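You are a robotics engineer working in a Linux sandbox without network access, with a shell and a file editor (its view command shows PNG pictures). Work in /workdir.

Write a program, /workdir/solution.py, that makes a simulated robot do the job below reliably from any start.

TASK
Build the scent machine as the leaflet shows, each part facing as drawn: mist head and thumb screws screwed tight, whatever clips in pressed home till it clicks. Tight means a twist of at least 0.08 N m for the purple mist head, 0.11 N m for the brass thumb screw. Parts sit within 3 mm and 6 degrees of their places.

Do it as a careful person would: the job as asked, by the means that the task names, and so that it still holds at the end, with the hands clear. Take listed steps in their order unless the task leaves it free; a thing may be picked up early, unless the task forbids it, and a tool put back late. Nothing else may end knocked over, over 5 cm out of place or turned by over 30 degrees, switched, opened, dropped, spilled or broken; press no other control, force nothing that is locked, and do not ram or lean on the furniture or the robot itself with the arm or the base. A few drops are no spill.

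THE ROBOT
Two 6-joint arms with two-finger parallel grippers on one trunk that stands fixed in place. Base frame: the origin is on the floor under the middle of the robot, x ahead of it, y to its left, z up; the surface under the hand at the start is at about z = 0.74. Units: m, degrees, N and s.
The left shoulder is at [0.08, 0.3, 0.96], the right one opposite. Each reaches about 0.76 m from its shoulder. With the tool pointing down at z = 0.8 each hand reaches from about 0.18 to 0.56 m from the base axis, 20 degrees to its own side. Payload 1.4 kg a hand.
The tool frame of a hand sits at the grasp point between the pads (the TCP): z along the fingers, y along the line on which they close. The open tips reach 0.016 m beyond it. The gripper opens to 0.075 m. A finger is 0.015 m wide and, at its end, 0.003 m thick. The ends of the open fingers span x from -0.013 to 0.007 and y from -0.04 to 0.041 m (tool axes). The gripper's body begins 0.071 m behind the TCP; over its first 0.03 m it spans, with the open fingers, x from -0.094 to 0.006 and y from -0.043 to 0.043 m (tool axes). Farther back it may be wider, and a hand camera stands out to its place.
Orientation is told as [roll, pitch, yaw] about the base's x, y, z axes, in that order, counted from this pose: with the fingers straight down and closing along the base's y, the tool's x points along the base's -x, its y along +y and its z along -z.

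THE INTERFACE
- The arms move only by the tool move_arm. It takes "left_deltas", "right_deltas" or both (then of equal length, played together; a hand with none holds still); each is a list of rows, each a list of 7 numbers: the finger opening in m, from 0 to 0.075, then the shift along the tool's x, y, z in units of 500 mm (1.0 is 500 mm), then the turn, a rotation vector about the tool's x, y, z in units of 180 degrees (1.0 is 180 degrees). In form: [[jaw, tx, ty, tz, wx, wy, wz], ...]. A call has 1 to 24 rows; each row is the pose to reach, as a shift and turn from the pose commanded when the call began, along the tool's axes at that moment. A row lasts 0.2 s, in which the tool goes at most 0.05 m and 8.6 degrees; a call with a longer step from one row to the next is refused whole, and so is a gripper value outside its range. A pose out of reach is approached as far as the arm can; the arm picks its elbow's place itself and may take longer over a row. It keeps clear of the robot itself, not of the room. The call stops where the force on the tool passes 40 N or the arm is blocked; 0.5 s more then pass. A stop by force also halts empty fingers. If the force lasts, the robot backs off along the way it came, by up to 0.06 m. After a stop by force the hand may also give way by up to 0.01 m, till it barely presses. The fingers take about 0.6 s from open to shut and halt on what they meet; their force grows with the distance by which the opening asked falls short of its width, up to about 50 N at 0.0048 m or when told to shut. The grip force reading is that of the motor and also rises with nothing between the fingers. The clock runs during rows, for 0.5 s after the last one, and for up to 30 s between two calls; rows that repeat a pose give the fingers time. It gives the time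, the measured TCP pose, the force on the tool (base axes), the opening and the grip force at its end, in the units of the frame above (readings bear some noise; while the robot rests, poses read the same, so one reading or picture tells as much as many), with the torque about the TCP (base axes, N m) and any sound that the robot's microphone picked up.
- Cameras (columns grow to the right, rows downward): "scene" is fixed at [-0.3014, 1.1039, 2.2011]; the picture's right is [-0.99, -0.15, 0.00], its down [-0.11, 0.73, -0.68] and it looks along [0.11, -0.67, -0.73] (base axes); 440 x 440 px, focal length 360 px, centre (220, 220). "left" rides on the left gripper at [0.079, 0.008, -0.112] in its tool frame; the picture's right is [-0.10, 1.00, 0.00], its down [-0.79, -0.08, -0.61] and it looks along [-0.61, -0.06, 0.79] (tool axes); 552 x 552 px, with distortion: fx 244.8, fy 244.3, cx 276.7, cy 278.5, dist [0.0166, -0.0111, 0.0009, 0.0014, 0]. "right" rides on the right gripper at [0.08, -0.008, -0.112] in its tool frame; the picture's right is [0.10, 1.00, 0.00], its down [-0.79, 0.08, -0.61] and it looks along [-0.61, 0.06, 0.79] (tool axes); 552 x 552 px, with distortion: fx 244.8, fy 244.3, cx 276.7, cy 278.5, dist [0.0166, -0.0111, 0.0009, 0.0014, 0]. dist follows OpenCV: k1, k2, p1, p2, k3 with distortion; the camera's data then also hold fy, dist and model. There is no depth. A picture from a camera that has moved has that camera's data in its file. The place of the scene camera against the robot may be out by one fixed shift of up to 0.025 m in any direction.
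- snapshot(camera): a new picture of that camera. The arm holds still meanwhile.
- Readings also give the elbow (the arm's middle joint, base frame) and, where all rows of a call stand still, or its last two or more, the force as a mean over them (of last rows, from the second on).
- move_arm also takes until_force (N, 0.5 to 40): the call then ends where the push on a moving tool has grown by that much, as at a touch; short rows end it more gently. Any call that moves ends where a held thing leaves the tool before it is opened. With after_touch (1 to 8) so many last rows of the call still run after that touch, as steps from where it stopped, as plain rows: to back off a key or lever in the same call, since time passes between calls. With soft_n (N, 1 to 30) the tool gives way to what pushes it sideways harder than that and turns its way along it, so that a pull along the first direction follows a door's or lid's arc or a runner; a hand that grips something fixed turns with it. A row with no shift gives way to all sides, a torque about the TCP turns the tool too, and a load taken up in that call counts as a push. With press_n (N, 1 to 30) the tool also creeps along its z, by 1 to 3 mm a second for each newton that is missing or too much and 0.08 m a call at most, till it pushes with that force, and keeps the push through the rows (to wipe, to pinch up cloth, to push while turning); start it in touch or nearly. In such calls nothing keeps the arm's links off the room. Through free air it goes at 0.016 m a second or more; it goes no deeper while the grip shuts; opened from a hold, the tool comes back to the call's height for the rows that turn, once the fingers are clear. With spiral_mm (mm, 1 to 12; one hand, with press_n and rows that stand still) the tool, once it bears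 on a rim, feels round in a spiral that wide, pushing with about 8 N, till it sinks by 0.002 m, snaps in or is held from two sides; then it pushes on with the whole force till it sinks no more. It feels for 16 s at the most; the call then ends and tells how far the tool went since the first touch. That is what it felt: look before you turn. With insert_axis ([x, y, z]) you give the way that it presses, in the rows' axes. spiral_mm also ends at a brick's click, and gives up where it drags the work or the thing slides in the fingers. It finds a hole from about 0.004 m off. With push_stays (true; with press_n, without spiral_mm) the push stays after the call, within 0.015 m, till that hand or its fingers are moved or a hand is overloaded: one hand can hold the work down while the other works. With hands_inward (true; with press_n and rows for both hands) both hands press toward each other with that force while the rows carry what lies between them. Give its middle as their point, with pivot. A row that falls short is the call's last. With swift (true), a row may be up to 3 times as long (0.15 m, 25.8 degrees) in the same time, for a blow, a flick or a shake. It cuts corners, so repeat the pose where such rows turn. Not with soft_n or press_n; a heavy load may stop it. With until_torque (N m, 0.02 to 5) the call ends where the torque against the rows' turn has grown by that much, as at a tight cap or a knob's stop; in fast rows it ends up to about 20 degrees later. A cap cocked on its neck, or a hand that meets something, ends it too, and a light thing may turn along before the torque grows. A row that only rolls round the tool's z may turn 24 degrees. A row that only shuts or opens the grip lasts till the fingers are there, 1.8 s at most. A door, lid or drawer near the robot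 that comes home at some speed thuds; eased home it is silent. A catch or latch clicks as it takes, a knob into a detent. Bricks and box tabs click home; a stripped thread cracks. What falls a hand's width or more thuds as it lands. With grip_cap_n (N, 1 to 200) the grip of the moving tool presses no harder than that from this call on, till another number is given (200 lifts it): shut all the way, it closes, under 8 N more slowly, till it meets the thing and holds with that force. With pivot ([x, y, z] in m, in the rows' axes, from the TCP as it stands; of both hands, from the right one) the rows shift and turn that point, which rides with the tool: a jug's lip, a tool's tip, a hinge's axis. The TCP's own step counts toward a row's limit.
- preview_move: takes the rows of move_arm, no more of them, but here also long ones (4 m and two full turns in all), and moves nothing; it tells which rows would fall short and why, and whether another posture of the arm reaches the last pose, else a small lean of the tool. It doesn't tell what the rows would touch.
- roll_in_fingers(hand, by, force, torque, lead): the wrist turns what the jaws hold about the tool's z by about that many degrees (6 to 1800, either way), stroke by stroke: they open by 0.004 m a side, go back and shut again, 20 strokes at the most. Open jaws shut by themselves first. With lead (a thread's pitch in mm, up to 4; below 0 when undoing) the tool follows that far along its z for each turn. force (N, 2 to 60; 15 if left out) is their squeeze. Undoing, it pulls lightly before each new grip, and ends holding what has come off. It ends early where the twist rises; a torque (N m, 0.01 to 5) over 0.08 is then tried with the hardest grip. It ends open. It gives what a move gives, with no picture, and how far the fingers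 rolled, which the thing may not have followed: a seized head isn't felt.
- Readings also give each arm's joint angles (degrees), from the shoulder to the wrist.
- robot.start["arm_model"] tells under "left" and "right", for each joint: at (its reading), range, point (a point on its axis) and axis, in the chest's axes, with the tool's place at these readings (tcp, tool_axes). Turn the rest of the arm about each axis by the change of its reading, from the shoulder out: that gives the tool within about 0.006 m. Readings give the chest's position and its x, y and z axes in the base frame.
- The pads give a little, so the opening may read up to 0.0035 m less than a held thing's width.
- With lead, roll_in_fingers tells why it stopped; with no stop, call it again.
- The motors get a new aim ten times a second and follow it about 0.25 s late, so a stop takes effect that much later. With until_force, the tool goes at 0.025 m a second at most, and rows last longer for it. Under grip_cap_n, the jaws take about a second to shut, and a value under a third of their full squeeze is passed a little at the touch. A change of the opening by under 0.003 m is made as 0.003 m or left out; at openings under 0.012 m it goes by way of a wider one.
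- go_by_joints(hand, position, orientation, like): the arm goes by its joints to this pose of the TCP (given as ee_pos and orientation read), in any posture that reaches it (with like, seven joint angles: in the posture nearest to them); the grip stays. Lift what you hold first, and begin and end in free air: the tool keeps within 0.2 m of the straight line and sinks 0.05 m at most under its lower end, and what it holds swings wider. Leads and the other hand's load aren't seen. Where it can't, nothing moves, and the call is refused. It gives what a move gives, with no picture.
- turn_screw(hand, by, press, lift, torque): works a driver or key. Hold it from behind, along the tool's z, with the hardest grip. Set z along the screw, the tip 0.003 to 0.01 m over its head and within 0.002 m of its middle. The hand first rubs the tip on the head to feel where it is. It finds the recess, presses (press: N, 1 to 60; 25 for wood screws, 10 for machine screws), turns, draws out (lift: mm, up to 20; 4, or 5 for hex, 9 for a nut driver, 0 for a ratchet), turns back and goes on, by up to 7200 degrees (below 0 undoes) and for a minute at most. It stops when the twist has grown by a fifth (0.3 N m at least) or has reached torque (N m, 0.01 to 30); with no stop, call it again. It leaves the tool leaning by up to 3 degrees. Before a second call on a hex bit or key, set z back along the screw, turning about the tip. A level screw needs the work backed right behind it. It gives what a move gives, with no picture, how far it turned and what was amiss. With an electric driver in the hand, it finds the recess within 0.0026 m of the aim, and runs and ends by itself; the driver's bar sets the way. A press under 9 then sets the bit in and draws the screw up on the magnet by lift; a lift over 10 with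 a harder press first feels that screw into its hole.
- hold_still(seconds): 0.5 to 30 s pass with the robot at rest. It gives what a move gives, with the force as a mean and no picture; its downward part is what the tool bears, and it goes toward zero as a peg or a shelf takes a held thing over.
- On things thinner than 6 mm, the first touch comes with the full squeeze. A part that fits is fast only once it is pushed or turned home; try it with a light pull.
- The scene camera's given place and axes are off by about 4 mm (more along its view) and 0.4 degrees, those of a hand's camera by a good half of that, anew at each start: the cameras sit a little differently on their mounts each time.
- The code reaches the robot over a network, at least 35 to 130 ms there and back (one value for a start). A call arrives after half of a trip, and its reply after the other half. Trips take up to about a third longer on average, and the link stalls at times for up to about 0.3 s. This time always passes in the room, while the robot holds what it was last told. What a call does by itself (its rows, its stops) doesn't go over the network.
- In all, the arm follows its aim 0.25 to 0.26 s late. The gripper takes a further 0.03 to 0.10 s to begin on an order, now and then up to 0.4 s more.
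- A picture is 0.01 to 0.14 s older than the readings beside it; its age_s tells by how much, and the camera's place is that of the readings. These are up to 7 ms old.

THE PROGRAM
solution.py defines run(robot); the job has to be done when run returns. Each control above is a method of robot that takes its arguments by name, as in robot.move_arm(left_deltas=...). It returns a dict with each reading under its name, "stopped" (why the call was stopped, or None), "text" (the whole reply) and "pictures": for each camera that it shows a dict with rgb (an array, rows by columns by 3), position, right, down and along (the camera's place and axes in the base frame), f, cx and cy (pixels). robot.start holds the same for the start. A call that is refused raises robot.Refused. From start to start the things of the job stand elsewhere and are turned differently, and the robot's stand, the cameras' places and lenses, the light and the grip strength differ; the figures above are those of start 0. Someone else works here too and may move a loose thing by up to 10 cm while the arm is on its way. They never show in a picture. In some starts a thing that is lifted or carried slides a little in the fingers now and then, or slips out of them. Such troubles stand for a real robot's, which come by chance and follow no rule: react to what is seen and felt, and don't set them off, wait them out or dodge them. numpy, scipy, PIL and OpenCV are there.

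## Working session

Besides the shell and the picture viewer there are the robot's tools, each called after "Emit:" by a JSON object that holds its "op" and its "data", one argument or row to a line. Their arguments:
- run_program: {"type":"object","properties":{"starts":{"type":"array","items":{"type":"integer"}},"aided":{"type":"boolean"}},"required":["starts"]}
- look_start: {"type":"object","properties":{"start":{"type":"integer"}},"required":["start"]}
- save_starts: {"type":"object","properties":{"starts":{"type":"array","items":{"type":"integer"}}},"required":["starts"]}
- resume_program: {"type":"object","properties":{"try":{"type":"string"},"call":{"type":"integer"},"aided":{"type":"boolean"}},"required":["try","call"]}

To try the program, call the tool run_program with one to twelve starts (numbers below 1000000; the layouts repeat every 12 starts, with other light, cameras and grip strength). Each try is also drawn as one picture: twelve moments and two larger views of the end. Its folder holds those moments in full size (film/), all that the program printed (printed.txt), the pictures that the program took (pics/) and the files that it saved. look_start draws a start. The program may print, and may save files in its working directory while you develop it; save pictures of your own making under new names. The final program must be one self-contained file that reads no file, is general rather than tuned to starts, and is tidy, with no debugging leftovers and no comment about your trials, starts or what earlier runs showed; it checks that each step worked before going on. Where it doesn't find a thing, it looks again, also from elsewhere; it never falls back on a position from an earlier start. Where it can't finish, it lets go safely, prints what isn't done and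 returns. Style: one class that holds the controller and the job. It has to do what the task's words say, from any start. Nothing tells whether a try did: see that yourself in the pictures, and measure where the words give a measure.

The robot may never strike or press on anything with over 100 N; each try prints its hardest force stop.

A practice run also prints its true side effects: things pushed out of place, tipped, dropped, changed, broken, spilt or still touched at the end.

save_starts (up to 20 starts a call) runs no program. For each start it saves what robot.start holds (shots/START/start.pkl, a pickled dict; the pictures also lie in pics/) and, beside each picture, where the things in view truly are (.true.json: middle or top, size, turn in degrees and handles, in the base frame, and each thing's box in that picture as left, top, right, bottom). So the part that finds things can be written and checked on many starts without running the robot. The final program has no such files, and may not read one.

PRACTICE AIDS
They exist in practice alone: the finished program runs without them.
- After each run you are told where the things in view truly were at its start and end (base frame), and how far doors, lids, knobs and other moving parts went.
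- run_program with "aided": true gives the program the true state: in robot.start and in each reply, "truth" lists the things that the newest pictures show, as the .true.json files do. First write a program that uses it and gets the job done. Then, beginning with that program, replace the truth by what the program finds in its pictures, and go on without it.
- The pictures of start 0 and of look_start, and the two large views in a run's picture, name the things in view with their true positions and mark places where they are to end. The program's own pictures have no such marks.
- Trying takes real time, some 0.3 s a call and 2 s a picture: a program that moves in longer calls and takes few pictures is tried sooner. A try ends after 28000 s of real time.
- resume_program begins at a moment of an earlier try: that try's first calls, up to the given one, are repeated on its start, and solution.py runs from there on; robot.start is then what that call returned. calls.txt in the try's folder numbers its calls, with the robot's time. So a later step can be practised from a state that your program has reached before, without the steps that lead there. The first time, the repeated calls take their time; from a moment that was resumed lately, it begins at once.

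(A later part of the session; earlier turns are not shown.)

```bash
cd /workdir; cat src/r_job.py
```

```text
    # ------------------------------------------------------------ fitting a part

    def plan_return(self, hand, part, first, prices, last):
        """The cheapest way to turn a part by passing it to the other hand and back: its cost, first grasp and passes."""
        grasps = grasps_of(part.kind)
        fingers = grasps.poses[:, :3, 2]
        untried = prices + 2 * (fingers @ fingers[[first.argmin(), last.argmin()]].T).max(1)
        for _ in range(16):
            away = np.add(*apart(grasps.poses, grasps.poses[untried.argmin()]))
            between = np.where(away < 12, prices, np.inf)
            back = self.plan_handover(OTHER[hand], part, grasps, between, last)
            between = np.where(np.arange(len(prices)) == (back and back.first), 0, np.inf)
            out = back and self.plan_handover(hand, part, grasps, first, between)
            if out:
                return out.cost + back.cost + 2 * HANDOVER_PRICE, hand, out.first, [prices + away / 3, last]
            untried[away < 25] = np.inf
        return np.inf, hand, 0, None

    def plan_install(self, part, step, shake):
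        """The cheapest way to get a part into its place: the hand that takes it, its grasp, and the passes.

        Each pass to the other hand is given by the prices of that hand's grasps. The passes are
        None where the part can only be taken up, to be laid down and taken anew.
        """
        def cheapest():
            return min(plans, key=lambda plan: plan[0])

        grasps, turns, lifts = grasps_of(part.kind), part.turns, np.unique([0, step.drop])
        prices = grasps.prices + shake * self.rng.random(len(grasps.prices))
        goals = (at(z=lifts)[:, None] @ self.chassis.T @ step.place @ turns).reshape(-1, 4, 4)
        early = np.repeat(lifts > 0, len(turns)) * (1.8 if step.pushes else 0.3)
        there = {hand: self.offers(hand, part, goals, [(4, 0), (2, 0.5)], early, 1 + 10 * step.twist, rise=step.rim + 38)
                 for hand in SIDE}
        last = {hand: prices + there[hand].cost for hand in SIDE}
        for bold in (False, True):
            here, plans = self.ways_to_take(part, bold), []
            first = {hand: prices + here[hand].cost for hand in SIDE}
            for hand in SIDE:
                direct = first[hand] + there[hand].cost
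                plans += [(direct.min(), hand, direct.argmin(), []), (first[hand].min() + 20, hand, first[hand].argmin(), None)]
            for hand in SIDE if part.kind not in HEAVY else ():
                if first[hand].min() + last[OTHER[hand]].min() + HANDOVER_PRICE < cheapest()[0]:
                    passing = self.plan_handover(hand, part, grasps, first[hand], last[OTHER[hand]])
                    if passing:
                        plans.append((passing.cost + HANDOVER_PRICE, hand, passing.first, [last[OTHER[hand]]]))
                if first[hand].min() + last[hand].min() + 3 * HANDOVER_PRICE < cheapest()[0]:
                    plans.append(self.plan_return(hand, part, first[hand], prices, last[hand]))
            cost, hand, g, passes = cheapest()
            if cost < 8:
                break
        self.note("plan", part.kind, cost, "bold" * bold, hand, passes and len(passes), grasps.widths[g], grasps.poses[g][:3, 3], "tilts", slope(-here[hand].tool[g][:3, 2]), slope(-there[hand].tool[g][:3, 2]), "z", there[hand].pose[g][2, 3], [round(p[0], 1) for p in plans])  #DBG
        return SimpleNamespace(cost=cost, hand=hand, g=g, passes=passes, here=here[hand], there=there, stand=self.chassis.T)

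    def install(self, part, step, shake):
        """Picks a part up, passes it from hand to hand if need be, and lowers it into its place."""
        plan = self.plan_install(part, step, shake)
        hand, g = plan.hand, plan.g
        if not np.isfinite(plan.cost):
            raise Trouble("there is no way to take the " + part.kind)
        if part is self.cover and plan.passes is not None:
            self.travel(hand, at(z=45) @ plan.there[hand].tool[g], JAW_OPEN)
            self.register(hand, 5)
            self.register(hand)
        self.pick(hand, part, plan.here, g)
        if plan.passes is None:
            raise Trouble("the %s has to be taken in another way" % part.kind)
        for prices in plan.passes:
            g, hand = self.hand_over(hand, part, prices), OTHER[hand]
        place = inv(plan.stand) @ plan.there[hand].pose[g]
        place[2, 3] = step.place[2, 3]
        self.seat(hand, part, step, place, plan.there[hand].jaw[g])

    def seat(self, hand, part, step, place, jaw):
        """Brings the held part over its place on the chassis, feels it in, pushes it home if it clips and lets go."""
        def over(lift):
            return at(z=lift) @ self.chassis.T @ place @ inv(part.grip)

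        def look(doubt):
            self.check_held(hand, self.view_from(hand) if part is self.cover else self.register(hand, doubt))

        def fits_at(lift):
            T = at(z=lift) @ self.chassis.T @ place @ part.turns @ inv(part.grip)
            return np.isfinite(self.strain(hand, T, step.rim, 0) + crowding(self.room(), T, part.width, 2))

        def come_over():
            self.travel(hand, over(step.rim + 32))
            look(5)

        come_over()
        aside, pushes = np.zeros(2), 0
        for attempt in range(5):
            fitting = fits_at(step.drop + 3)
            if not fitting.any():
                raise Trouble("the %s cannot be put in as it is held" % part.kind)
            if not fitting[0]:
                place = place @ min(part.turns[fitting], key=lambda turn: apart(turn, np.eye(4))[1])
                come_over()
            self.steer(hand, over(step.rim + 10))
            for _ in range(2):
                look(1)
                self.settle(hand, at(*aside) @ over(step.rim + 5), 0.6, 5)
            self.true(part.kind)  #DBG
            if step.kind == "screw":
                self.touch_beside(hand, part, step)
                self.settle(hand, at(*aside) @ over(step.rim + 4), 0.6, 5)
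                self.true(part.kind)  #DBG
            grip = part.grip
            went_in = self.edge_in(hand, part, step, place) if step.tip else self.feel_in(hand, part, step)
            if went_in and pushes < step.pushes and fits_at(1)[0]:
                went_in, pushes = self.push_home(hand, part.grip[:3, 3]), pushes + 1
            if went_in:
                self.let_go(hand, jaw)
                return
            self.relax(hand)
            self.slide(hand, at(z=step.rim + 20 - self.lift_of(hand, step)) @ self.tool(hand), 4.0)
            look(4)
            # Where the rim has tipped the part in the fingers, the next try goes toward its lower side.
            tipped = step_between(self.tool(hand) @ grip, part.T)[3:5]
            aside = tipped[::-1] * [1, -1] if norm(tipped) > 4 else self.rng.normal(size=2) * (attempt > 0)
            aside = 1.2 * unit(aside)
        part.misfits = part.kind == "wheel"
        raise Trouble("the %s does not go in" % part.kind)

    def lift_of(self, hand, step):
        """How far the held part is above its place."""
        self.note("lift", step_between(self.chassis.T @ step.place, self.tool(hand) @ self.held[hand].grip)[:3])  #DBG
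        return (self.tool(hand) @ self.held[hand].grip)[2, 3] - step.place[2, 3]

    def gauge(self, hand, part, step):
        """Corrects the grip on a part that bears on its rim, along the line of sight: the camera judges distance worst."""
        sight = unit(self.mount[hand][:3, 3] - part.grip[:3, 3])
        error = np.clip(step.rim - self.lift_of(hand, step), -5, 5) / max(self.tool(hand)[2, :3] @ sight, 0.7)
        part.grip, part.gripped = (at(*0.8 * error * sight) @ grip for grip in (part.grip, part.gripped))

    def touch_beside(self, hand, part, step):
        """Touches the cover beside a hole with the held part, to learn at what height the hole begins."""
        start = at(*9 * unit((self.chassis.T - part.T)[:2, 3])) @ self.tool(hand)
        self.steer(hand, start)
        self.touch_down(hand)
        self.gauge(hand, part, step)
        self.drift[hand] = at(z=step.rim - self.lift_of(hand, step)) @ self.drift[hand]
        self.relax(hand)
        self.slide(hand, at(z=6) @ self.tool(hand), 3.0)

    def feel_in(self, hand, part, step):
        """Lowers the held part onto its peg or into its hole, feeling round if need be; tells whether it went in."""
        low = max(step.rest, step.drop)
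        for _ in range(3):
            self.touch_down(hand)
            self.bear_down(hand, self.tool(hand), 7, part.grip[:3, 3])
            if self.clicks or self.lift_of(hand, step) < step.rest + 0.2 * min(step.rim - step.rest, 13):
                return True
            down = -self.tool(hand)[2, :3]
            self.send(hand, np.array([self.aim[hand]] * 6), press_n=7, spiral_mm=6, insert_axis=down.tolist())
            sank, lift = self.reading["stopped"], self.lift_of(hand, step)
            self.relax(hand)
            if not sank or lift < low + 5:
                return lift < low + (5 if sank else 0.3 * min(step.rim - low, 13))
        return False

    def edge_in(self, hand, part, step, place):
        """Lowers the held part into its pocket, one end first where it meets the rim; tells whether it went in."""
        low = max(step.rest, step.drop)
        self.touch_down(hand)
        lift = self.lift_of(hand, step)
        if self.clicks or lift < low + 0.25 * min(step.rim - low, 13):
            return True
        if part is not self.cover:
            self.gauge(hand, part, step)
        for _ in range(3):
            before = self.lift_of(hand, step)
            self.dip_and_slide(hand, part, place, step.tip)
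            self.touch_down(hand)
            lift = self.lift_of(hand, step)
            if self.clicks or lift < low + 4.5 or lift > before - 5:
                break
        return self.clicks or lift < low + 4.5

    def dip_and_slide(self, hand, part, place, tip):
        """Tips the held part, sweeps its low end sideways till that dips in, slides it up to the end and levels it."""
        def end_at(side):
            corners = apply(place, part.shape.corners)
            return at(side * (side * corners[:, 0]).max(), place[1, 3], corners[:, 2].min())

        def poses(side, along, across, swivel, tip, lift=0.0):
            end, middle = end_at(side), at(*place[:3, 3])
            lift += (self.tool(hand) @ part.grip @ inv(place) @ end - end)[2, 3]
            return (self.chassis.T @ at(inward * side * along, across, lift) @ end @ about("y", side * tip) @ inv(end)
                    @ middle @ about("z", swivel) @ inv(middle) @ place @ inv(part.grip))

        def price(side):
            T = poses(side, np.array([-short, 2]), 0, 0, tip)
            hemmed_in = np.minimum(crowding(self.room(), T, part.width), 4)
            return (self.strain(hand, T, 10, 0) + hemmed_in).max() + 1.5 * self.rng.random()

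        def wave(count, rows):
            return np.sin(2 * np.pi * count * np.arange(1, rows + 1) / rows)

        inward, short = (-1, 6) if part is self.cover else (1, 4.5)
        side = min((-1, 1), key=price)
        point = (part.grip @ inv(place) @ end_at(side))[:3, 3]
        start = poses(side, -short, 0, 0, tip, 5)
        self.slide(hand, at(z=5) @ self.tool(hand), 4.0)
        self.steer(hand, start, 3.0)
        self.settle(hand, start, 1.0, 2)
        self.touch_down(hand)
        self.note("dip", side, step_between(self.chassis.T @ place, self.tool(hand) @ part.grip))  #DBG
        for along, across, swivel, tips in (
                (-short, wave(1.5, 47) * np.linspace(short + 6, short, 47), 0, tip),
                (np.linspace(-short, 9, 23), 3 * wave(3, 23), 1.5 * wave(2, 23), tip),
                (np.linspace(9, 3, 16), 2 * wave(1, 16), wave(2, 16), np.linspace(tip, 0, 16))):
            self.lean(hand, poses(side, along, across, swivel, tips), 4, point)
            self.note("slid", step_between(self.chassis.T @ place, self.tool(hand) @ part.grip))  #DBG
        self.relax(hand)

    def push_home(self, hand, point):
        """Pushes down ever harder till there is a click, unless the tool slides off; tells whether it clicked."""
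        start = self.tool(hand)
        for force in (13, 19, 25, 31):
            if self.clicks or apart(start, self.tool(hand))[0] > 14:
                break
            self.bear_down(hand, start, force, point)
        return self.clicks > 0

    def is_in(self, part, step):
        """Looks from two sides whether a part sits in its place, and notes it if so."""
        part.place = None
        if part.T is None or norm((part.T - self.chassis.T @ step.place)[:2, 3]) > 15:
            return False
        places = step.place @ SYMMETRY[part.kind]
        place = places[apart(self.chassis.T @ places, part.T)[1].argmin()]
        hand, views = min(SIDE, key=self.parked.get), []
        for _ in range(2):
            T = self.viewpoint(hand, (self.chassis.T @ place)[:3, 3] + [0, 0, 6 + 45 * (part is self.cover)], views, 140, part)
            if T is not None:
                self.travel(hand, T, JAW_OPEN)
            before = self.chassis.T
            view = self.view_from(hand) if part is self.cover else self.register(hand, 3)
            for earlier in views:
                earlier.T = self.chassis.T @ inv(before) @ earlier.T
            views.append(view)
        goal = self.chassis.T @ place
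        fits = [self.judge(part, views, at(z=lift) @ goal, spread([1.5, 1.5, 2.5], 3))
                for lift in np.arange(0, min(step.rim, 16) + 1, 3.5)]
        if part is not self.cover:
            for tip in (12, 0), (-12, 0), (0, 12), (0, -12):
                fits.append(self.judge(part, views, nudged(goal, [0, 0, 5, *tip, 0]), spread(3, 5)))
                fits[-1].merit -= 0.04
            fits.append(self.refit(part, views, at(z=4) @ goal, spread(3, 8)))
            fits[-1].merit -= 0.04
        fit = max(fits, key=lambda fit: fit.merit)
        off, part.T = step_between(goal, fit.T), fit.T
        if len(part.turns) > 8:
            axis = goal[:3, 0 if part.kind == "cell" else 2]
            off[3:] -= axis * (axis @ off[3:])
        self.note("is_in", part.kind, fit.merit, fit.support, off)  #DBG
        self.true(part.kind)  #DBG
        for view in views: self.picture(view, part, fit.T, "in")  #DBG
        shift, turn, lift = (6, 2, 5.5) if part is self.cover else (3, 7, step.rest + 2.5)
        if fit.merit > LIKELY and norm(off[:2]) < shift and norm(off[3:]) < turn and off[2] < lift:
            part.T, part.place, part.lift = goal, place, off[2]
        return part.place is not None

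    def press(self, part):
        """Presses a part home with the shut fingertips, till it clicks."""
        yaw, pitch = (a.ravel() for a in np.meshgrid(np.arange(0, 360, 15), (0, 15, 30, -15)))
        top = apply(part.place, part.shape.corners)[:, 2].max() + max(part.lift, 0)
        poses = at(*part.place[:2, 3], top) @ about("z", yaw) @ about("y", -pitch) @ DOWN @ at(np.where(pitch > 0, 3, -1), 0, -16)
        T = self.chassis.T @ poses
        across = 2 * np.abs(poses[:, 0, 0]) * (part.kind in ("cell", "card"))
        price = crowding(self.room(part), at(z=1) @ T, 0) + across + np.abs(pitch) / 20 + 0.3 * self.rng.random(len(T))
        cost = {hand: price + self.strain(hand, T) + self.parked[hand]
                + np.abs(self.reach(hand, T)[0] - self.joints(hand)).max(1) / 200 for hand in SIDE}
        hand = min(SIDE, key=lambda hand: cost[hand].min())
        pose = poses[cost[hand].argmin()]
        self.set_jaw(hand, 0, grip_cap_n=15)
        self.travel(hand, at(z=25) @ self.chassis.T @ pose)
        self.register(hand, 4)
        self.steer(hand, at(z=9) @ self.chassis.T @ pose)
        self.register(hand)
        self.settle(hand, at(z=5) @ self.chassis.T @ pose, 0.8, 5)
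        self.touch_down(hand)
        self.note("touched", step_between(self.chassis.T @ pose, self.tool(hand)))  #DBG
        if (self.tool(hand) - self.chassis.T @ pose)[2, 3] > -12:
            self.push_home(hand, np.array([0, 0, 16.0]))
        self.relax(hand)
        self.slide(hand, at(z=25) @ self.tool(hand))
        if not self.clicks:
            raise Trouble("the %s did not click" % part.kind)

    def tighten(self, part, step):
        """Screws a part in, half a turn at a time, till it holds its twist; far from the shoulder, the hand leans."""
        def arc(hand, lean):
            T = at(*part.T[:3, 3] + [0, 0, z - 12]) @ about("z", -np.arange(0, 720, 7.5)) @ DOWN
            T = T @ about("y", -lean) @ at(-PAD, 0, -12)
            q, spare = self.reach(hand, T)
            runs = np.array([np.cumprod(spare[k:k + 24] > 5).sum() for k in range(48)])
            k = np.argmax(runs - np.abs(SIDE[hand] * q[:48, 5] - 88) / 1000)
            return T[k:k + runs[k]], runs[k] - lean / 3 + np.min(spare[k:k + max(runs[k], 1)], initial=16) / 4

        def turn(poses, twist):
            start = self.tool(hand)
            self.send(hand, self.command(hand, poses), until_torque=twist)
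            self.note("turned", apart(start, self.tool(hand))[1], self.tool(hand)[2, 3] - part.T[2, 3], self.reading[hand + "_torque"])  #DBG
            return "torque" in (self.reading["stopped"] or ""), apart(start, self.tool(hand))[1]

        z, width, force = KNURLS[part.kind]
        hand, lean = max(product(SIDE, (0, 6, 12)), key=lambda way: arc(*way)[1])
        T, firm, done = arc(hand, lean)[0], False, False
        self.note("arc", hand, lean, len(T), [round(arc(hand, a)[1], 1) for a in (0, 6, 12)])  #DBG
        if len(T) < 7:
            raise Trouble("the %s is too far off to be turned" % part.kind)
        self.travel(hand, at(z=25) @ T[0], width + 14)
        self.register(hand, 5)
        for _ in range(int(50 / (len(T) - 1) * step.rest / step.pitch) + 8):
            self.register(hand)
            T = arc(hand, lean)[0]
            if len(T) < 5:
                break
            self.steer(hand, T[0], 3)
            self.settle(hand, T[0], 1.0)
            self.shut(hand, part, width, force)
            stopped, angle = turn(at(z=-np.minimum(np.arange(len(T)), 4)) @ T, 1.15 * step.twist)
            done, firm = firm and stopped and angle < 50, stopped
            if stopped and not done:
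                self.relax(hand)
                axis = at(*apply(self.tool(hand), np.array([[PAD, 0, 12]]))[0])
                turn(axis @ about("z", -np.arange(1, 21)) @ inv(axis) @ self.tool(hand), 0.2)
            self.relax(hand)
            self.set_jaw(hand, width + 14)
            if done:
                break
            self.play(hand, self.command(hand, at(z=3) @ T[apart(T, self.tool(hand))[1].argmin()::-1]))
        self.slide(hand, at(z=30) @ self.tool(hand))
        if not (self.is_in(part, step) and part.lift < 2 and done):
            raise Trouble("the %s is not tight" % part.kind)

    # ------------------------------------------------------------ the job

    def next_part(self, kind):
        """A loose part of this kind, freshly located; of several, the least tried, and then the highest."""
        if kind == "cover":
            self.locate_large(self.cover)
            return self.cover
        loose = [part for part in self.parts if part.kind == kind and part.place is None]
        part = min(loose, key=lambda part: (np.inf, 0) if part.T is None else (
            len(part.tries) * (beside_chassis(self.chassis.T, part) > 0), -part.T[2, 3]))
        self.locate(part)
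        if kind in ("strap", "wheel") and part.misfits:  # these go on one way up only
            part.T, part.misfits = part.T @ OVER[1], 0
        part.tries.append(part.T)
        return part

    def complete(self, step):
        """Carries out one step of the leaflet, starting over from what is seen whenever something goes wrong."""
        part, presses = None, 0
        for attempt in range(14):
            try:
                if attempt:
                    self.recover()
                if part and self.is_in(part, step) and presses > 1 and (part.lift > 2 or step.kind == "strap"):
                    part.place, part.misfits = None, part.lift <= 2
                if part is None or part.place is None:
                    part, presses = self.next_part(step.kind), 0
                    self.install(part, step, 0.4 * min(attempt, 6))
                    if not self.is_in(part, step):
                        raise Trouble("the %s does not sit in its place" % step.kind)
                if step.clips and not self.clicks:
                    presses += 1
                    self.press(part)
                if step.twist:
                    self.tighten(part, step)
                return
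            except Trouble as trouble:
                self.note("TROUBLE", trouble)  #DBG
                print("Starting over, since %s." % trouble)
        raise Trouble("the %s could not be fitted" % step.kind)

    def prepare(self):
        """Takes stock and, if it can, brings the chassis within easy reach."""
        self.take_stock()
        for attempt in range(3):
            try:
                if attempt:
                    self.recover()
                return self.bring_chassis()
            except Trouble as trouble:
                self.note("TROUBLE", trouble)  #DBG
                print("Starting over, since %s." % trouble)
        self.recover()

    def stand_clear(self):
        """Takes both hands away from the work, empty."""
        for attempt in range(3):
            try:
                if attempt or any(self.held.values()):
                    self.machine_known = True
                    self.recover()
                for hand in sorted(SIDE, key=self.parked.get):
                    self.park(hand)
                return
            except Trouble as trouble:
                print("Standing clear again, since %s." % trouble)

    def build(self):
        todo = list(STEPS)
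        try:
            self.prepare()
            while todo:
                self.complete(todo[0])
                todo.pop(0)
            print("The scent machine is built.")
        except Trouble as trouble:
            print("Giving up, since %s. Not done: %s." % (trouble, ", ".join(step.kind for step in todo)))
        self.stand_clear()


def run(robot):
    ScentMachineBuilder(robot).build()
```

```bash
cd /workdir; cat src/q_handle.py
```

```text
    # ------------------------------------------------------------ planning a grasp

    def strain(self, hand, T, rise=45, least=3.0):
        """A price for how awkward each tool pose is for the arm; infinite with less room than that to its limits."""
        (q, spare), (_, above) = (joints_for(hand, self.errors[hand], at(z=lift) @ T) for lift in (0, rise))
        spare, tilt = np.minimum(spare, above), slope(-T[..., :3, 2])
        price = (tilt / 45) ** 2 + 0.12 * np.maximum(12 - spare, 0) + (np.maximum(48 - q[..., 2], 0) / 12) ** 2
        return np.where((spare > least) & (tilt < 72 - 2 * least), price, np.inf)

    def offers(self, hand, part, poses, margins, prices=0.0, upright=0.0, askew=((0, 0),), rise=45, give=0.0, blind=0.0):
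        """For each grasp on a part at one of these poses: the lowest price, with its pose, tool pose and opening.

        margins: the room beside each pad and its price. askew: by how much the fingers may lean
        and swivel against the part, which turns into line as they shut. blind: the price for
        not having the part in sight on the way.
        """
        grasps, room, (lean, swivel) = grasps_of(part.kind), self.room(part), np.transpose(askew)
        T = poses[:, None, None] @ grasps.poses @ (at(z=8 - np.abs(lean) / 6) @ about("x", lean))[:, None]
        T[..., :3, :3] = about("z", swivel)[:, None, :3, :3] @ T[..., :3, :3]
        T = (T @ at(z=-8)).reshape(-1, len(grasps.poses), 4, 4)
        prices = (np.ones(len(poses)) * prices)[:, None] + np.abs(lean) / 6 + np.abs(swivel) / 8
        cost = self.strain(hand, T, rise) + prices.reshape(-1, 1) + upright * slope(-T[..., :3, 2]) / 45
        angle = np.radians(np.tile(np.abs(swivel), len(poses)))[:, None]
        widths, every = (grasps.widths + 14 * np.sin(angle)) / np.cos(angle), np.arange(len(grasps.poses))
        best = SimpleNamespace(cost=every + np.inf, row=every * 0, jaw=every * 0.0)
        for row in np.argsort(cost, 0)[:np.isfinite(cost).sum(0).max()]:
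            for margin, extra in margins:
                g = np.flatnonzero(cost[row, every] + extra < best.cost - 0.1)
                jaw = np.minimum(widths[row[g], g] + 2 * margin, JAW_OPEN)
                total = cost[row[g], g] + extra + crowding(room, T[row[g], g], jaw, give)
                free = np.isfinite(total)
                total[free] += crowding(room, T[row[g], g][free] @ at(z=-APPROACH), jaw[free])
                total += blind * (gap_over(room[1], apply(T[row[g], g], SIGHT_LINE)) < 0)
                better = total < best.cost[g]
                g = g[better]
                best.cost[g], best.row[g], best.jaw[g] = total[better], row[g], jaw[better]
        best.pose, best.tool = poses[best.row // len(askew)], T[best.row, every]
        return best

    def ways_to_take(self, part, bold):
        """Each hand's offers for a part where it lies; bold ones come closer to other things, and askew."""
        turns, light = part.turns, part.kind not in HEAVY
        leans = (0, -12, 12) if light and len(turns) <= 8 else (0,)
        swivels = (0, -15, 15, -30, 30) if light and bold else (0,)
        margins = [(8, 0), (4, 0.8)] + [(2.5, 2.5)] * bold
        askew = list(product(leans, swivels))
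        return {hand: self.offers(hand, part, part.T @ turns, margins, askew=askew, give=3 * bold, blind=2.5 * light)
                for hand in SIDE}

    def reach_to_meet(self, hand, T):
        """The least room to the joint limits on a hand's way to each of these meeting poses."""
        return np.min([joints_for(hand, self.errors[hand], pose)[1] for pose in (T, *way_to_meet(hand, T, 2))], 0)

    def meeting(self, giver, poses, part, grasps, widths):
        """The giver's best pose, of these, for both hands to have their grasps on a part; None if there is none."""
        taker, relief = OTHER[giver], np.maximum(self.room(part)[12], HEADROOM)
        pairs = np.stack([poses, poses @ inv(grasps[0]) @ grasps[1]], 1)
        wrists = apply(pairs, -WRIST_TO_TCP[None])[..., 0, 1]
        pairs = pairs[SIDE[giver] * (wrists[:, 0] - wrists[:, 1]) > 150]
        spare = np.minimum(self.reach_to_meet(giver, pairs[:, 0]), self.reach_to_meet(taker, pairs[:, 1]))
        price = pairs[:, 0, 2, 3] / 150 - np.minimum(spare, 22) / 10
        for k in np.flatnonzero(spare > 7)[np.argsort(price[spare > 7])[:30]]:
            gaps = []
            for n, hand in enumerate((giver, taker)):
                way, jaw = way_to_meet(hand, pairs[k, n], 6), min(widths[n] + 14, JAW_OPEN)
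                points = apply(way, np.concatenate(hand_points(jaw, 3)))
                gaps += [gap_over(relief, points).min() - 20,
                         hands_apart(inv(pairs[k, 1 - n]) @ way, widths[1 - n], jaw).min() - 6,
                         -depth_in(part.shape, apply(grasps[n] @ inv(pairs[k, n]), points)).max() - 4]
            if min(gaps) > 0:
                return pairs[k, 0]
        return None

    def plan_handover(self, giver, part, held, first, second):
        """The cheapest way to pass a part on, from one of the grasps held (prices: first) to any (prices: second)."""
        grasps, turns = grasps_of(part.kind), part.turns[::1 + len(part.turns) // 12]
        a, b, s = (k.ravel() for k in np.meshgrid(np.argsort(first)[:70], np.argsort(second)[:120], range(len(turns))))
        relative = inv(held.poses)[a] @ turns[s] @ grasps.poses[b]
        cost = first[a] + second[b] + np.where(relative[:, 2, 2] < 0.3, 0, np.inf)
        poses = meeting_poses(giver)
        poses = poses[self.reach_to_meet(giver, poses) > 7]
        order = np.argsort(cost)[:min(np.isfinite(cost).sum(), 6000)]
        for k in (order[start:start + 300] for start in range(0, len(order), 300)):
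            gap = np.min([hands_apart(relative[k], held.widths[a[k]] + u, grasps.widths[b[k]] + v)
                          for u, v in ((0, 14), (10, 0))], 0)
            cost[k] += np.where(gap > 2.5, 0.3 * np.maximum(6 - gap, 0), np.inf)
            for j in k[np.argsort(cost[k])[:min((gap > 2.5).sum(), 12)]]:
                pair = held.poses[a[j]], turns[s[j]] @ grasps.poses[b[j]]
                T = self.meeting(giver, poses, part, pair, (held.widths[a[j]], grasps.widths[b[j]]))
                if T is not None:
                    return SimpleNamespace(cost=cost[j], first=a[j], second=b[j], turn=turns[s[j]], T=T)
        return None

    # ------------------------------------------------------------ picking up and letting go

    def steer(self, hand, T, step=6.0):
        """Moves the tool straight to T, allowing for how far it trails its command just now."""
        goal = self.command(hand, T, np.clip(self.trail(hand) - self.sag[hand], -2, 2))
        self.play(hand, stepped(self.aim[hand], goal, step, min(step / 2, 7)))

    def settle(self, hand, T, tolerance, tries=3):
        """Nudges the tool till it is at T."""
        for _ in range(tries):
            off = step_between(self.tool(hand), T)
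            if norm(off * [1, 1, 0.3, 0.3, 0.3, 0.5]) < tolerance:
                break
            self.steer(hand, T, 3.0)
        self.note("settled", step_between(T, self.tool(hand)))  #DBG

    def shut(self, hand, part, width, force):
        """Shuts the fingers on a part, and checks that they stop at its width."""
        self.set_jaw(hand, 0, grip_cap_n=force)
        if not max(width - 4.5, EMPTY) < self.opening(hand) < width + 2.5:
            raise Trouble("the fingers shut to %.0f mm on the %s" % (self.opening(hand), part.kind))

    def see_held(self, hand, view):
        """Refines how the part lies in the fingers, where it may also have slid; tells whether it is there."""
        def fit_with(earlier, slid):
            views = [SimpleNamespace(**dict(vars(v), T=view.T)) for v in earlier] + [view]
            if slid:
                cov = carried(spread([4, 0.6, 4], [1.5, 12, 1.5]), tool, T[:3, 3])
                depth = np.r_[unit(T[:3, 3] - view.T[:3, 3]), 0, 0, 0] / (part.shape.radius / 14)
                return self.refit(part, views, T, inv(inv(cov) + np.outer(depth, depth)))
            cov = carried(spread([1.3, 0.4, 1.3], [0.8, 2.5, 0.8]), tool, T[:3, 3])
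            return self.judge(part, views, tool @ part.grip, cov, T)

        part, tool = self.held[hand], view.T @ inv(self.mount[hand])
        T = tool @ part.gripped
        doubt = fit_with([], True).merit > fit_with([], False).merit + 0.12
        if doubt:  # a second picture, against another background
            self.play(hand, at(z=[12, 24]) @ self.aim[hand])
            part.views = [self.view_from(hand)]
            self.play(hand, at(z=[-12, -24]) @ self.aim[hand])
        fit = fit_with(part.views[-2:], False)
        slid = fit_with(part.views, True) if doubt else fit
        self.note("held", part.kind, fit.merit, fit.support, step_between(inv(tool) @ T, inv(tool) @ fit.T), *(("slid", slid.merit, slid.support, step_between(inv(tool) @ T, inv(tool) @ slid.T)) if doubt else ()))  #DBG
        if slid.merit > max(fit.merit + 0.14, LIKELY) and slid.support > fit.support + 0.04:
            fit, part.gripped = slid, inv(tool) @ slid.T
        self.picture(view, part, fit.T, "held")  #DBG
        part.views.append(view)
        if fit.merit > 0.4:
            part.grip = inv(tool) @ fit.T
        part.T = tool @ part.grip
        return fit.merit > 0.4

    def check_held(self, hand, view):
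        part = self.held[hand]
        if self.opening(hand) < max(part.width - 4.5, EMPTY) or not self.see_held(hand, view):
            raise Trouble("the %s is not in the fingers as it should be" % part.kind)

    def close_in(self, hand, part, grasp, g, view, cov):
        """From just short of a part: fits it once more, moves in to the grasp number g and shuts the fingers."""
        grasps, fit = grasps_of(part.kind), self.refit(part, [view], part.T, cov)
        self.note("before", part.kind, fit.merit, fit.support, step_between(part.T, fit.T))  #DBG
        self.picture(view, part, fit.T, "before")  #DBG
        if fit.merit > POSSIBLE + 0.05:
            part.T = fit.T
        elif in_sight(view, apply(part.T, hull_points(part.kind)), self.others(part)).mean() > 0.4 or self.together:
            raise Trouble("the %s is not where it was" % part.kind)
        target = part.T @ grasp
        for short in (22, 4):
            self.steer(hand, target @ at(z=-short))
        self.steer(hand, target, 3.0)
        self.settle(hand, target, 1.0)
        off = step_between(np.eye(4), inv(target) @ self.tool(hand))
        self.shut(hand, part, grasps.widths[g], 200 if part.kind in HEAVY else 45)
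        self.held = dict.fromkeys(SIDE) | {hand: part}
        part.grip = part.gripped = inv(grasps.poses[g] @ nudged(np.eye(4), off * [1, 0, 1, 0, 1, 0]))
        part.width, part.views = grasps.widths[g], []

    def pick(self, hand, part, offer, g):
        """Takes a part by the grasp number g of an offer."""
        part.T = part.home = offer.pose[g]
        self.travel(hand, offer.tool[g] @ at(z=-APPROACH), offer.jaw[g])
        self.close_in(hand, part, inv(part.T) @ offer.tool[g], g, self.look(hand), spread([2.5, 2.5, 0.8], [1.5, 1.5, 3]))
        self.clicks, raised = 0, at(z=25) @ self.tool(hand)
        self.slide(hand, raised, 5.0)
        for _ in range(2 * (part.kind in HEAVY)):
            self.sag[hand] = self.trail(hand)
            self.slide(hand, raised, 5.0)
        self.check_held(hand, self.view_from(hand))

    def hand_over(self, giver, part, prices):
        """Passes a part to the other hand, whose grasps have these prices; gives the number of the new grasp."""
        taker, grasps, width = OTHER[giver], grasps_of(part.kind), part.width
        held = SimpleNamespace(poses=inv(part.grip)[None], widths=np.array([width]))
        plan = self.plan_handover(giver, part, held, np.zeros(1), prices)
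        if plan is None:
            raise Trouble("the %s cannot be handed over as it is held" % part.kind)
        grasp = plan.turn @ grasps.poses[plan.second]
        self.note("handover", plan.cost, plan.T[:3, 3], plan.T[:3, 2], (plan.T @ part.grip @ grasp)[:3, 2], grasps.widths[plan.second])  #DBG
        self.travel(giver, way_to_meet(giver, plan.T, 2)[1])
        self.together = True
        self.travel(taker, way_to_meet(taker, plan.T @ part.grip @ grasp, 2)[1], grasps.widths[plan.second] + 14)
        self.slide(giver, plan.T, 12.0)
        self.check_held(giver, self.view_from(giver))
        self.slide(taker, way_to_meet(taker, part.T @ grasp, 2)[0], 12.0)
        view = self.view_from(taker)
        part.T = part.T @ plan.turn
        self.close_in(taker, part, grasps.poses[plan.second], plan.second, view, spread(3, 2))
        self.withdraw(giver, width + 10)
        self.check_held(taker, self.view_from(taker))
        return plan.second

    def withdraw(self, hand, jaw):
        """Opens the fingers that far and draws them back, away from the other hand if that is near."""
        self.set_jaw(hand, jaw)
        if self.together:
            for T in way_to_meet(hand, self.tool(hand), 2):
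                self.slide(hand, T, 10.0)
            self.together = False
            self.park(hand)
        else:
            self.slide(hand, self.tool(hand) @ at(z=-APPROACH), 6.0)

    def let_go(self, hand, jaw):
        part, self.held[hand], self.sag[hand] = self.held[hand], None, np.zeros(6)
        part.T = self.tool(hand) @ part.grip
        self.relax(hand, 1.5)
        self.withdraw(hand, jaw)

    def touch_down(self, hand):
        """Lowers the tool straight, till it or what it holds bears lightly on something."""
        goal, heights = self.tool(hand), [np.inf, np.inf]
        if self.held[hand]:
            self.held[hand].views = []
        while len(heights) < 40:
            heights.append(self.tool(hand)[2, 3])
            if heights[-3] - heights[-1] < 4.5:
                return
            goal[2, 3] = heights[-1] - 6
            self.steer(hand, goal, 3.5)

    def bear_down(self, hand, start, force, point):
        """Presses straight down with a point of the tool, which is kept over its pose at the start."""
        T = at(z=(self.tool(hand) - start)[2, 3]) @ start
        self.lean(hand, np.array([T] * 6), force - np.array([6, 4, 2, 0, 0, 0]), point)
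        self.note("bear", force, step_between(start, self.tool(hand)))  #DBG

    def free_spots(self, hand, part):
        """Flat spots with room for a part, priced; a tray is best, as it keeps things from rolling."""
        relief, inland = self.room(part)[1][::4, ::4], 4 * distance_transform_edt(self.table[::4, ::4])
        room = 4 * np.maximum(*(distance_transform_edt(relief == level) for level in (0, TRAY_FLOOR))) - part.shape.radius
        free = (room > min(3, 30 - part.shape.radius)) & (inland > part.shape.radius + 30)
        spots = np.c_[np.argwhere(free) * 4 + MAP_CORNER, relief[free]]
        prices = (norm(spots[:, :2] - [440, SIDE[hand] * 230], axis=1) / 120 - spots[:, 2] / 8
                  + np.maximum(30 - room[free], 0) / 8 + 0.5 * self.rng.random(len(spots)))
        prices += np.interp((np.abs(apply(inv(self.stand), spots)[:, :2]) - [115, 67.5]).max(1) - part.shape.radius,
                            (ELBOW_ROOM, ELBOW_ROOM + 1, 70), (10, 1.5, 0))
        chosen = []
        while len(chosen) < 20 and np.isfinite(prices).any():
            chosen.append(np.r_[spots[prices.argmin()], prices.min()])
            prices[norm(spots - chosen[-1][:3], axis=1) < 35] = np.inf
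        return np.reshape(chosen, (-1, 4))

    def resting_places(self, hand, part):
        """Tool poses in which the held part lies on a free spot or, failing that, where it came from, priced."""
        home = (part.home @ inv(part.grip))[None]
        if part.kind in HEAVY:
            return home, np.zeros(1)
        spots, alike = self.free_spots(hand, part), part.turns[::1 + len(part.turns) // 20]
        turns = np.r_[(RESTING[part.kind][:, None] @ alike).reshape(-1, 4, 4), (DOWN @ part.grip)[None]]
        lift = -apply(turns, part.shape.corners)[..., 2].min(1)
        T = at(z=lift) @ turns @ inv(part.grip)
        prices = np.r_[np.arange(len(turns) - 1) // len(alike), 6] + np.ptp(apply(turns, part.shape.corners)[..., 2], 1) / 24
        dip = np.maximum(-apply(T, np.concatenate(hand_points(part.width + 10)))[..., 2].min(1), 0)
        T = at(*spots[:, :3].T)[:, None, None] @ ROUND[::2, None] @ at(z=dip) @ T
        prices = np.broadcast_to(spots[:, 3, None, None] + prices + dip, T.shape[:3]).ravel()
        T = T.reshape(-1, 4, 4)
        clear = gap_over(self.room()[5], apply(T @ part.grip, hull_points(part.kind))) > -1
        return np.r_[T[clear], home], np.r_[prices[clear], 15]

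    def put_down(self, hand):
        """Lays what a hand holds on a free spot."""
        part = self.held[hand]
        T, prices = self.resting_places(hand, part)
        cost, jaw = prices + self.strain(hand, T), min(part.width + 10, JAW_OPEN)
        order = np.argsort(cost)[:np.isfinite(cost).sum()]
        for k in (order[start:start + 500] for start in range(0, len(order), 500)):
            total = cost[k] + crowding(self.room(), at(z=2) @ T[k], jaw)
            if np.isfinite(total).any():
                self.note("put down", total.min(), (T[k[total.argmin()]] @ part.grip)[:3, 3])  #DBG
                self.travel(hand, at(z=16) @ T[k[total.argmin()]])
                break
        self.touch_down(hand)
        self.let_go(hand, jaw)

    def recover(self):
        """After a mishap: brings the hands into free air, lays down what they hold and finds the machine again."""
        for hand in sorted(SIDE, key=lambda hand: self.held[hand] is not None):
            part = self.held[hand]
            self.relax(hand)
            if part:
                self.set_jaw(hand, 0)
                part.width = self.opening(hand) + 1
            if part and self.opening(hand) < EMPTY:
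                part.T = self.tool(hand) @ part.grip
                part.T[2, 3] = height(self.room()[1], part.T[:3, 3]) + 10 * (part.kind not in HEAVY)
                part, self.held[hand], self.sag[hand] = None, None, np.zeros(6)
            if part:
                self.slide(hand, at(z=30) @ self.tool(hand), 5.0)
                self.put_down(hand)
            elif not self.parked[hand]:
                self.withdraw(hand, self.opening(hand) + 10)
        if not self.machine_known:
            self.locate_large(self.base())

    # ------------------------------------------------------------ the chassis

    def stand_price(self, T):
        """A price for how far the arms must reach with the chassis at each pose, and how the cover gets onto it."""
        price, covering = 0.0, np.full(len(T), 40.0)
        for step, part in zip((step for step in STEPS if step.kind != "cover"), self.parts):
            far = {hand: norm((T @ step.place)[:, :2, 3] - [SHOULDER_X, s * SHOULDER_Y], axis=1) for hand, s in SIDE.items()}
            side, nearer = "left" if part.T is None or part.T[1, 3] > self.chassis.T[1, 3] else "right", np.minimum(*far.values())
            direct, passed = ((np.maximum(way - 440, 0) / 90) ** 2 for way in (far[side], nearer))
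            price += np.minimum(direct, passed + 1.5) + 40 * step.twist * (np.maximum(nearer - 450, 0) / 30) ** 2
        grasps, step = grasps_of("cover"), next(step for step in STEPS if step.kind == "cover")
        for hand in SIDE:
            first = grasps.prices + self.strain(hand, self.cover.T @ grasps.poses)
            for g in np.flatnonzero(first < 1.5):
                tool = T @ step.place @ grasps.poses[g]
                covering = np.minimum(covering, first[g] + self.strain(hand, tool, step.rim + 45))
        return price + covering

    def stands(self):
        """Places for the chassis, one for each way that it may face, priced by reach and by the parts in the way."""
        x, y = np.mgrid[370:560:10, -200:201:10].reshape(2, -1)
        taken, inland = self.room(self.chassis, *self.parts)[12], distance_transform_edt(self.table)
        best = []
        for yaw in range(-180, 180, 15):
            T = at(x, y) @ about("z", yaw)
            edge = height(inland, apply(T, FOOT)).min(1)
            free = (height(taken, apply(T, FOOT)).max(1) == 0) & (edge > 8)
            if free.any():
                T, price = T[free], self.stand_price(T[free]) + np.maximum(2 - edge[free] / 25, 0)
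                for part in self.others(*self.large.values()):
                    price += np.interp(beside_chassis(T, part), (ELBOW_ROOM, ELBOW_ROOM + 1, 70), (5, 1.5, 0))
                best.append((T[price.argmin()], price.min()))
        return map(np.array, zip(*best, (self.chassis.T, 1e3)))

    def set_aside(self, part):
        """Takes a loose part in any way and lays it on a free spot."""
        self.locate(part)
        here, prices = self.ways_to_take(part, True), grasps_of(part.kind).prices
        hand = min(SIDE, key=lambda hand: (prices + here[hand].cost).min())
        if not np.isfinite(here[hand].cost.min()):
            raise Trouble("there is no way to take the " + part.kind)
        self.pick(hand, part, here[hand], (prices + here[hand].cost).argmin())
        self.put_down(hand)

    def plan_stand(self):
        """The cheapest way to bring the chassis to where both arms reach it well; None if it may stay."""
        chassis, plans = self.chassis, []
        stands, prices = self.stands()
        self.note("stand", self.stand_price(chassis.T[None]), prices.min())  #DBG
        propped = gap_over(widened(self.room(chassis)[1], -4), apply(chassis.T, FOOT)) < -3
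        for hand in SIDE if propped or self.stand_price(chassis.T[None])[0] > prices.min() + 2 else ():
            here = self.offers(hand, chassis, chassis.T[None], [(9, 0)])
            there = self.offers(hand, chassis, stands, [(6, 0)], 2 * prices)
            total = grasps_of("chassis").prices + here.cost + there.cost
            g = total.argmin()
            if np.isfinite(total[g]):
                plans.append(SimpleNamespace(cost=total[g], hand=hand, here=here, g=g, stand=there.pose[g]))
        return min(plans, key=lambda plan: plan.cost, default=None)

    def bring_chassis(self):
        """Moves the chassis within easy reach, once the parts that lie in its way are set aside."""
        chassis = self.chassis
        for _ in range(3):
            plan = self.plan_stand()
            if plan is None:
                return
            hand, self.stand = plan.hand, plan.stand
            self.note("plan", plan.cost, hand, plan.g, step_between(np.eye(4), plan.stand))  #DBG
            for part in self.others(*self.large.values()):
                if beside_chassis(plan.stand, part) < ELBOW_ROOM:
                    self.set_aside(part)
            self.machine_known = False
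            self.pick(hand, chassis, plan.here, plan.g)
            self.travel(hand, at(z=20) @ plan.stand @ inv(chassis.grip))
            self.touch_down(hand)
            self.let_go(hand, chassis.width + 14)
            self.move_machine(levelled(chassis.T, 0))
            self.register(hand, 6)
            self.machine_known = True
```

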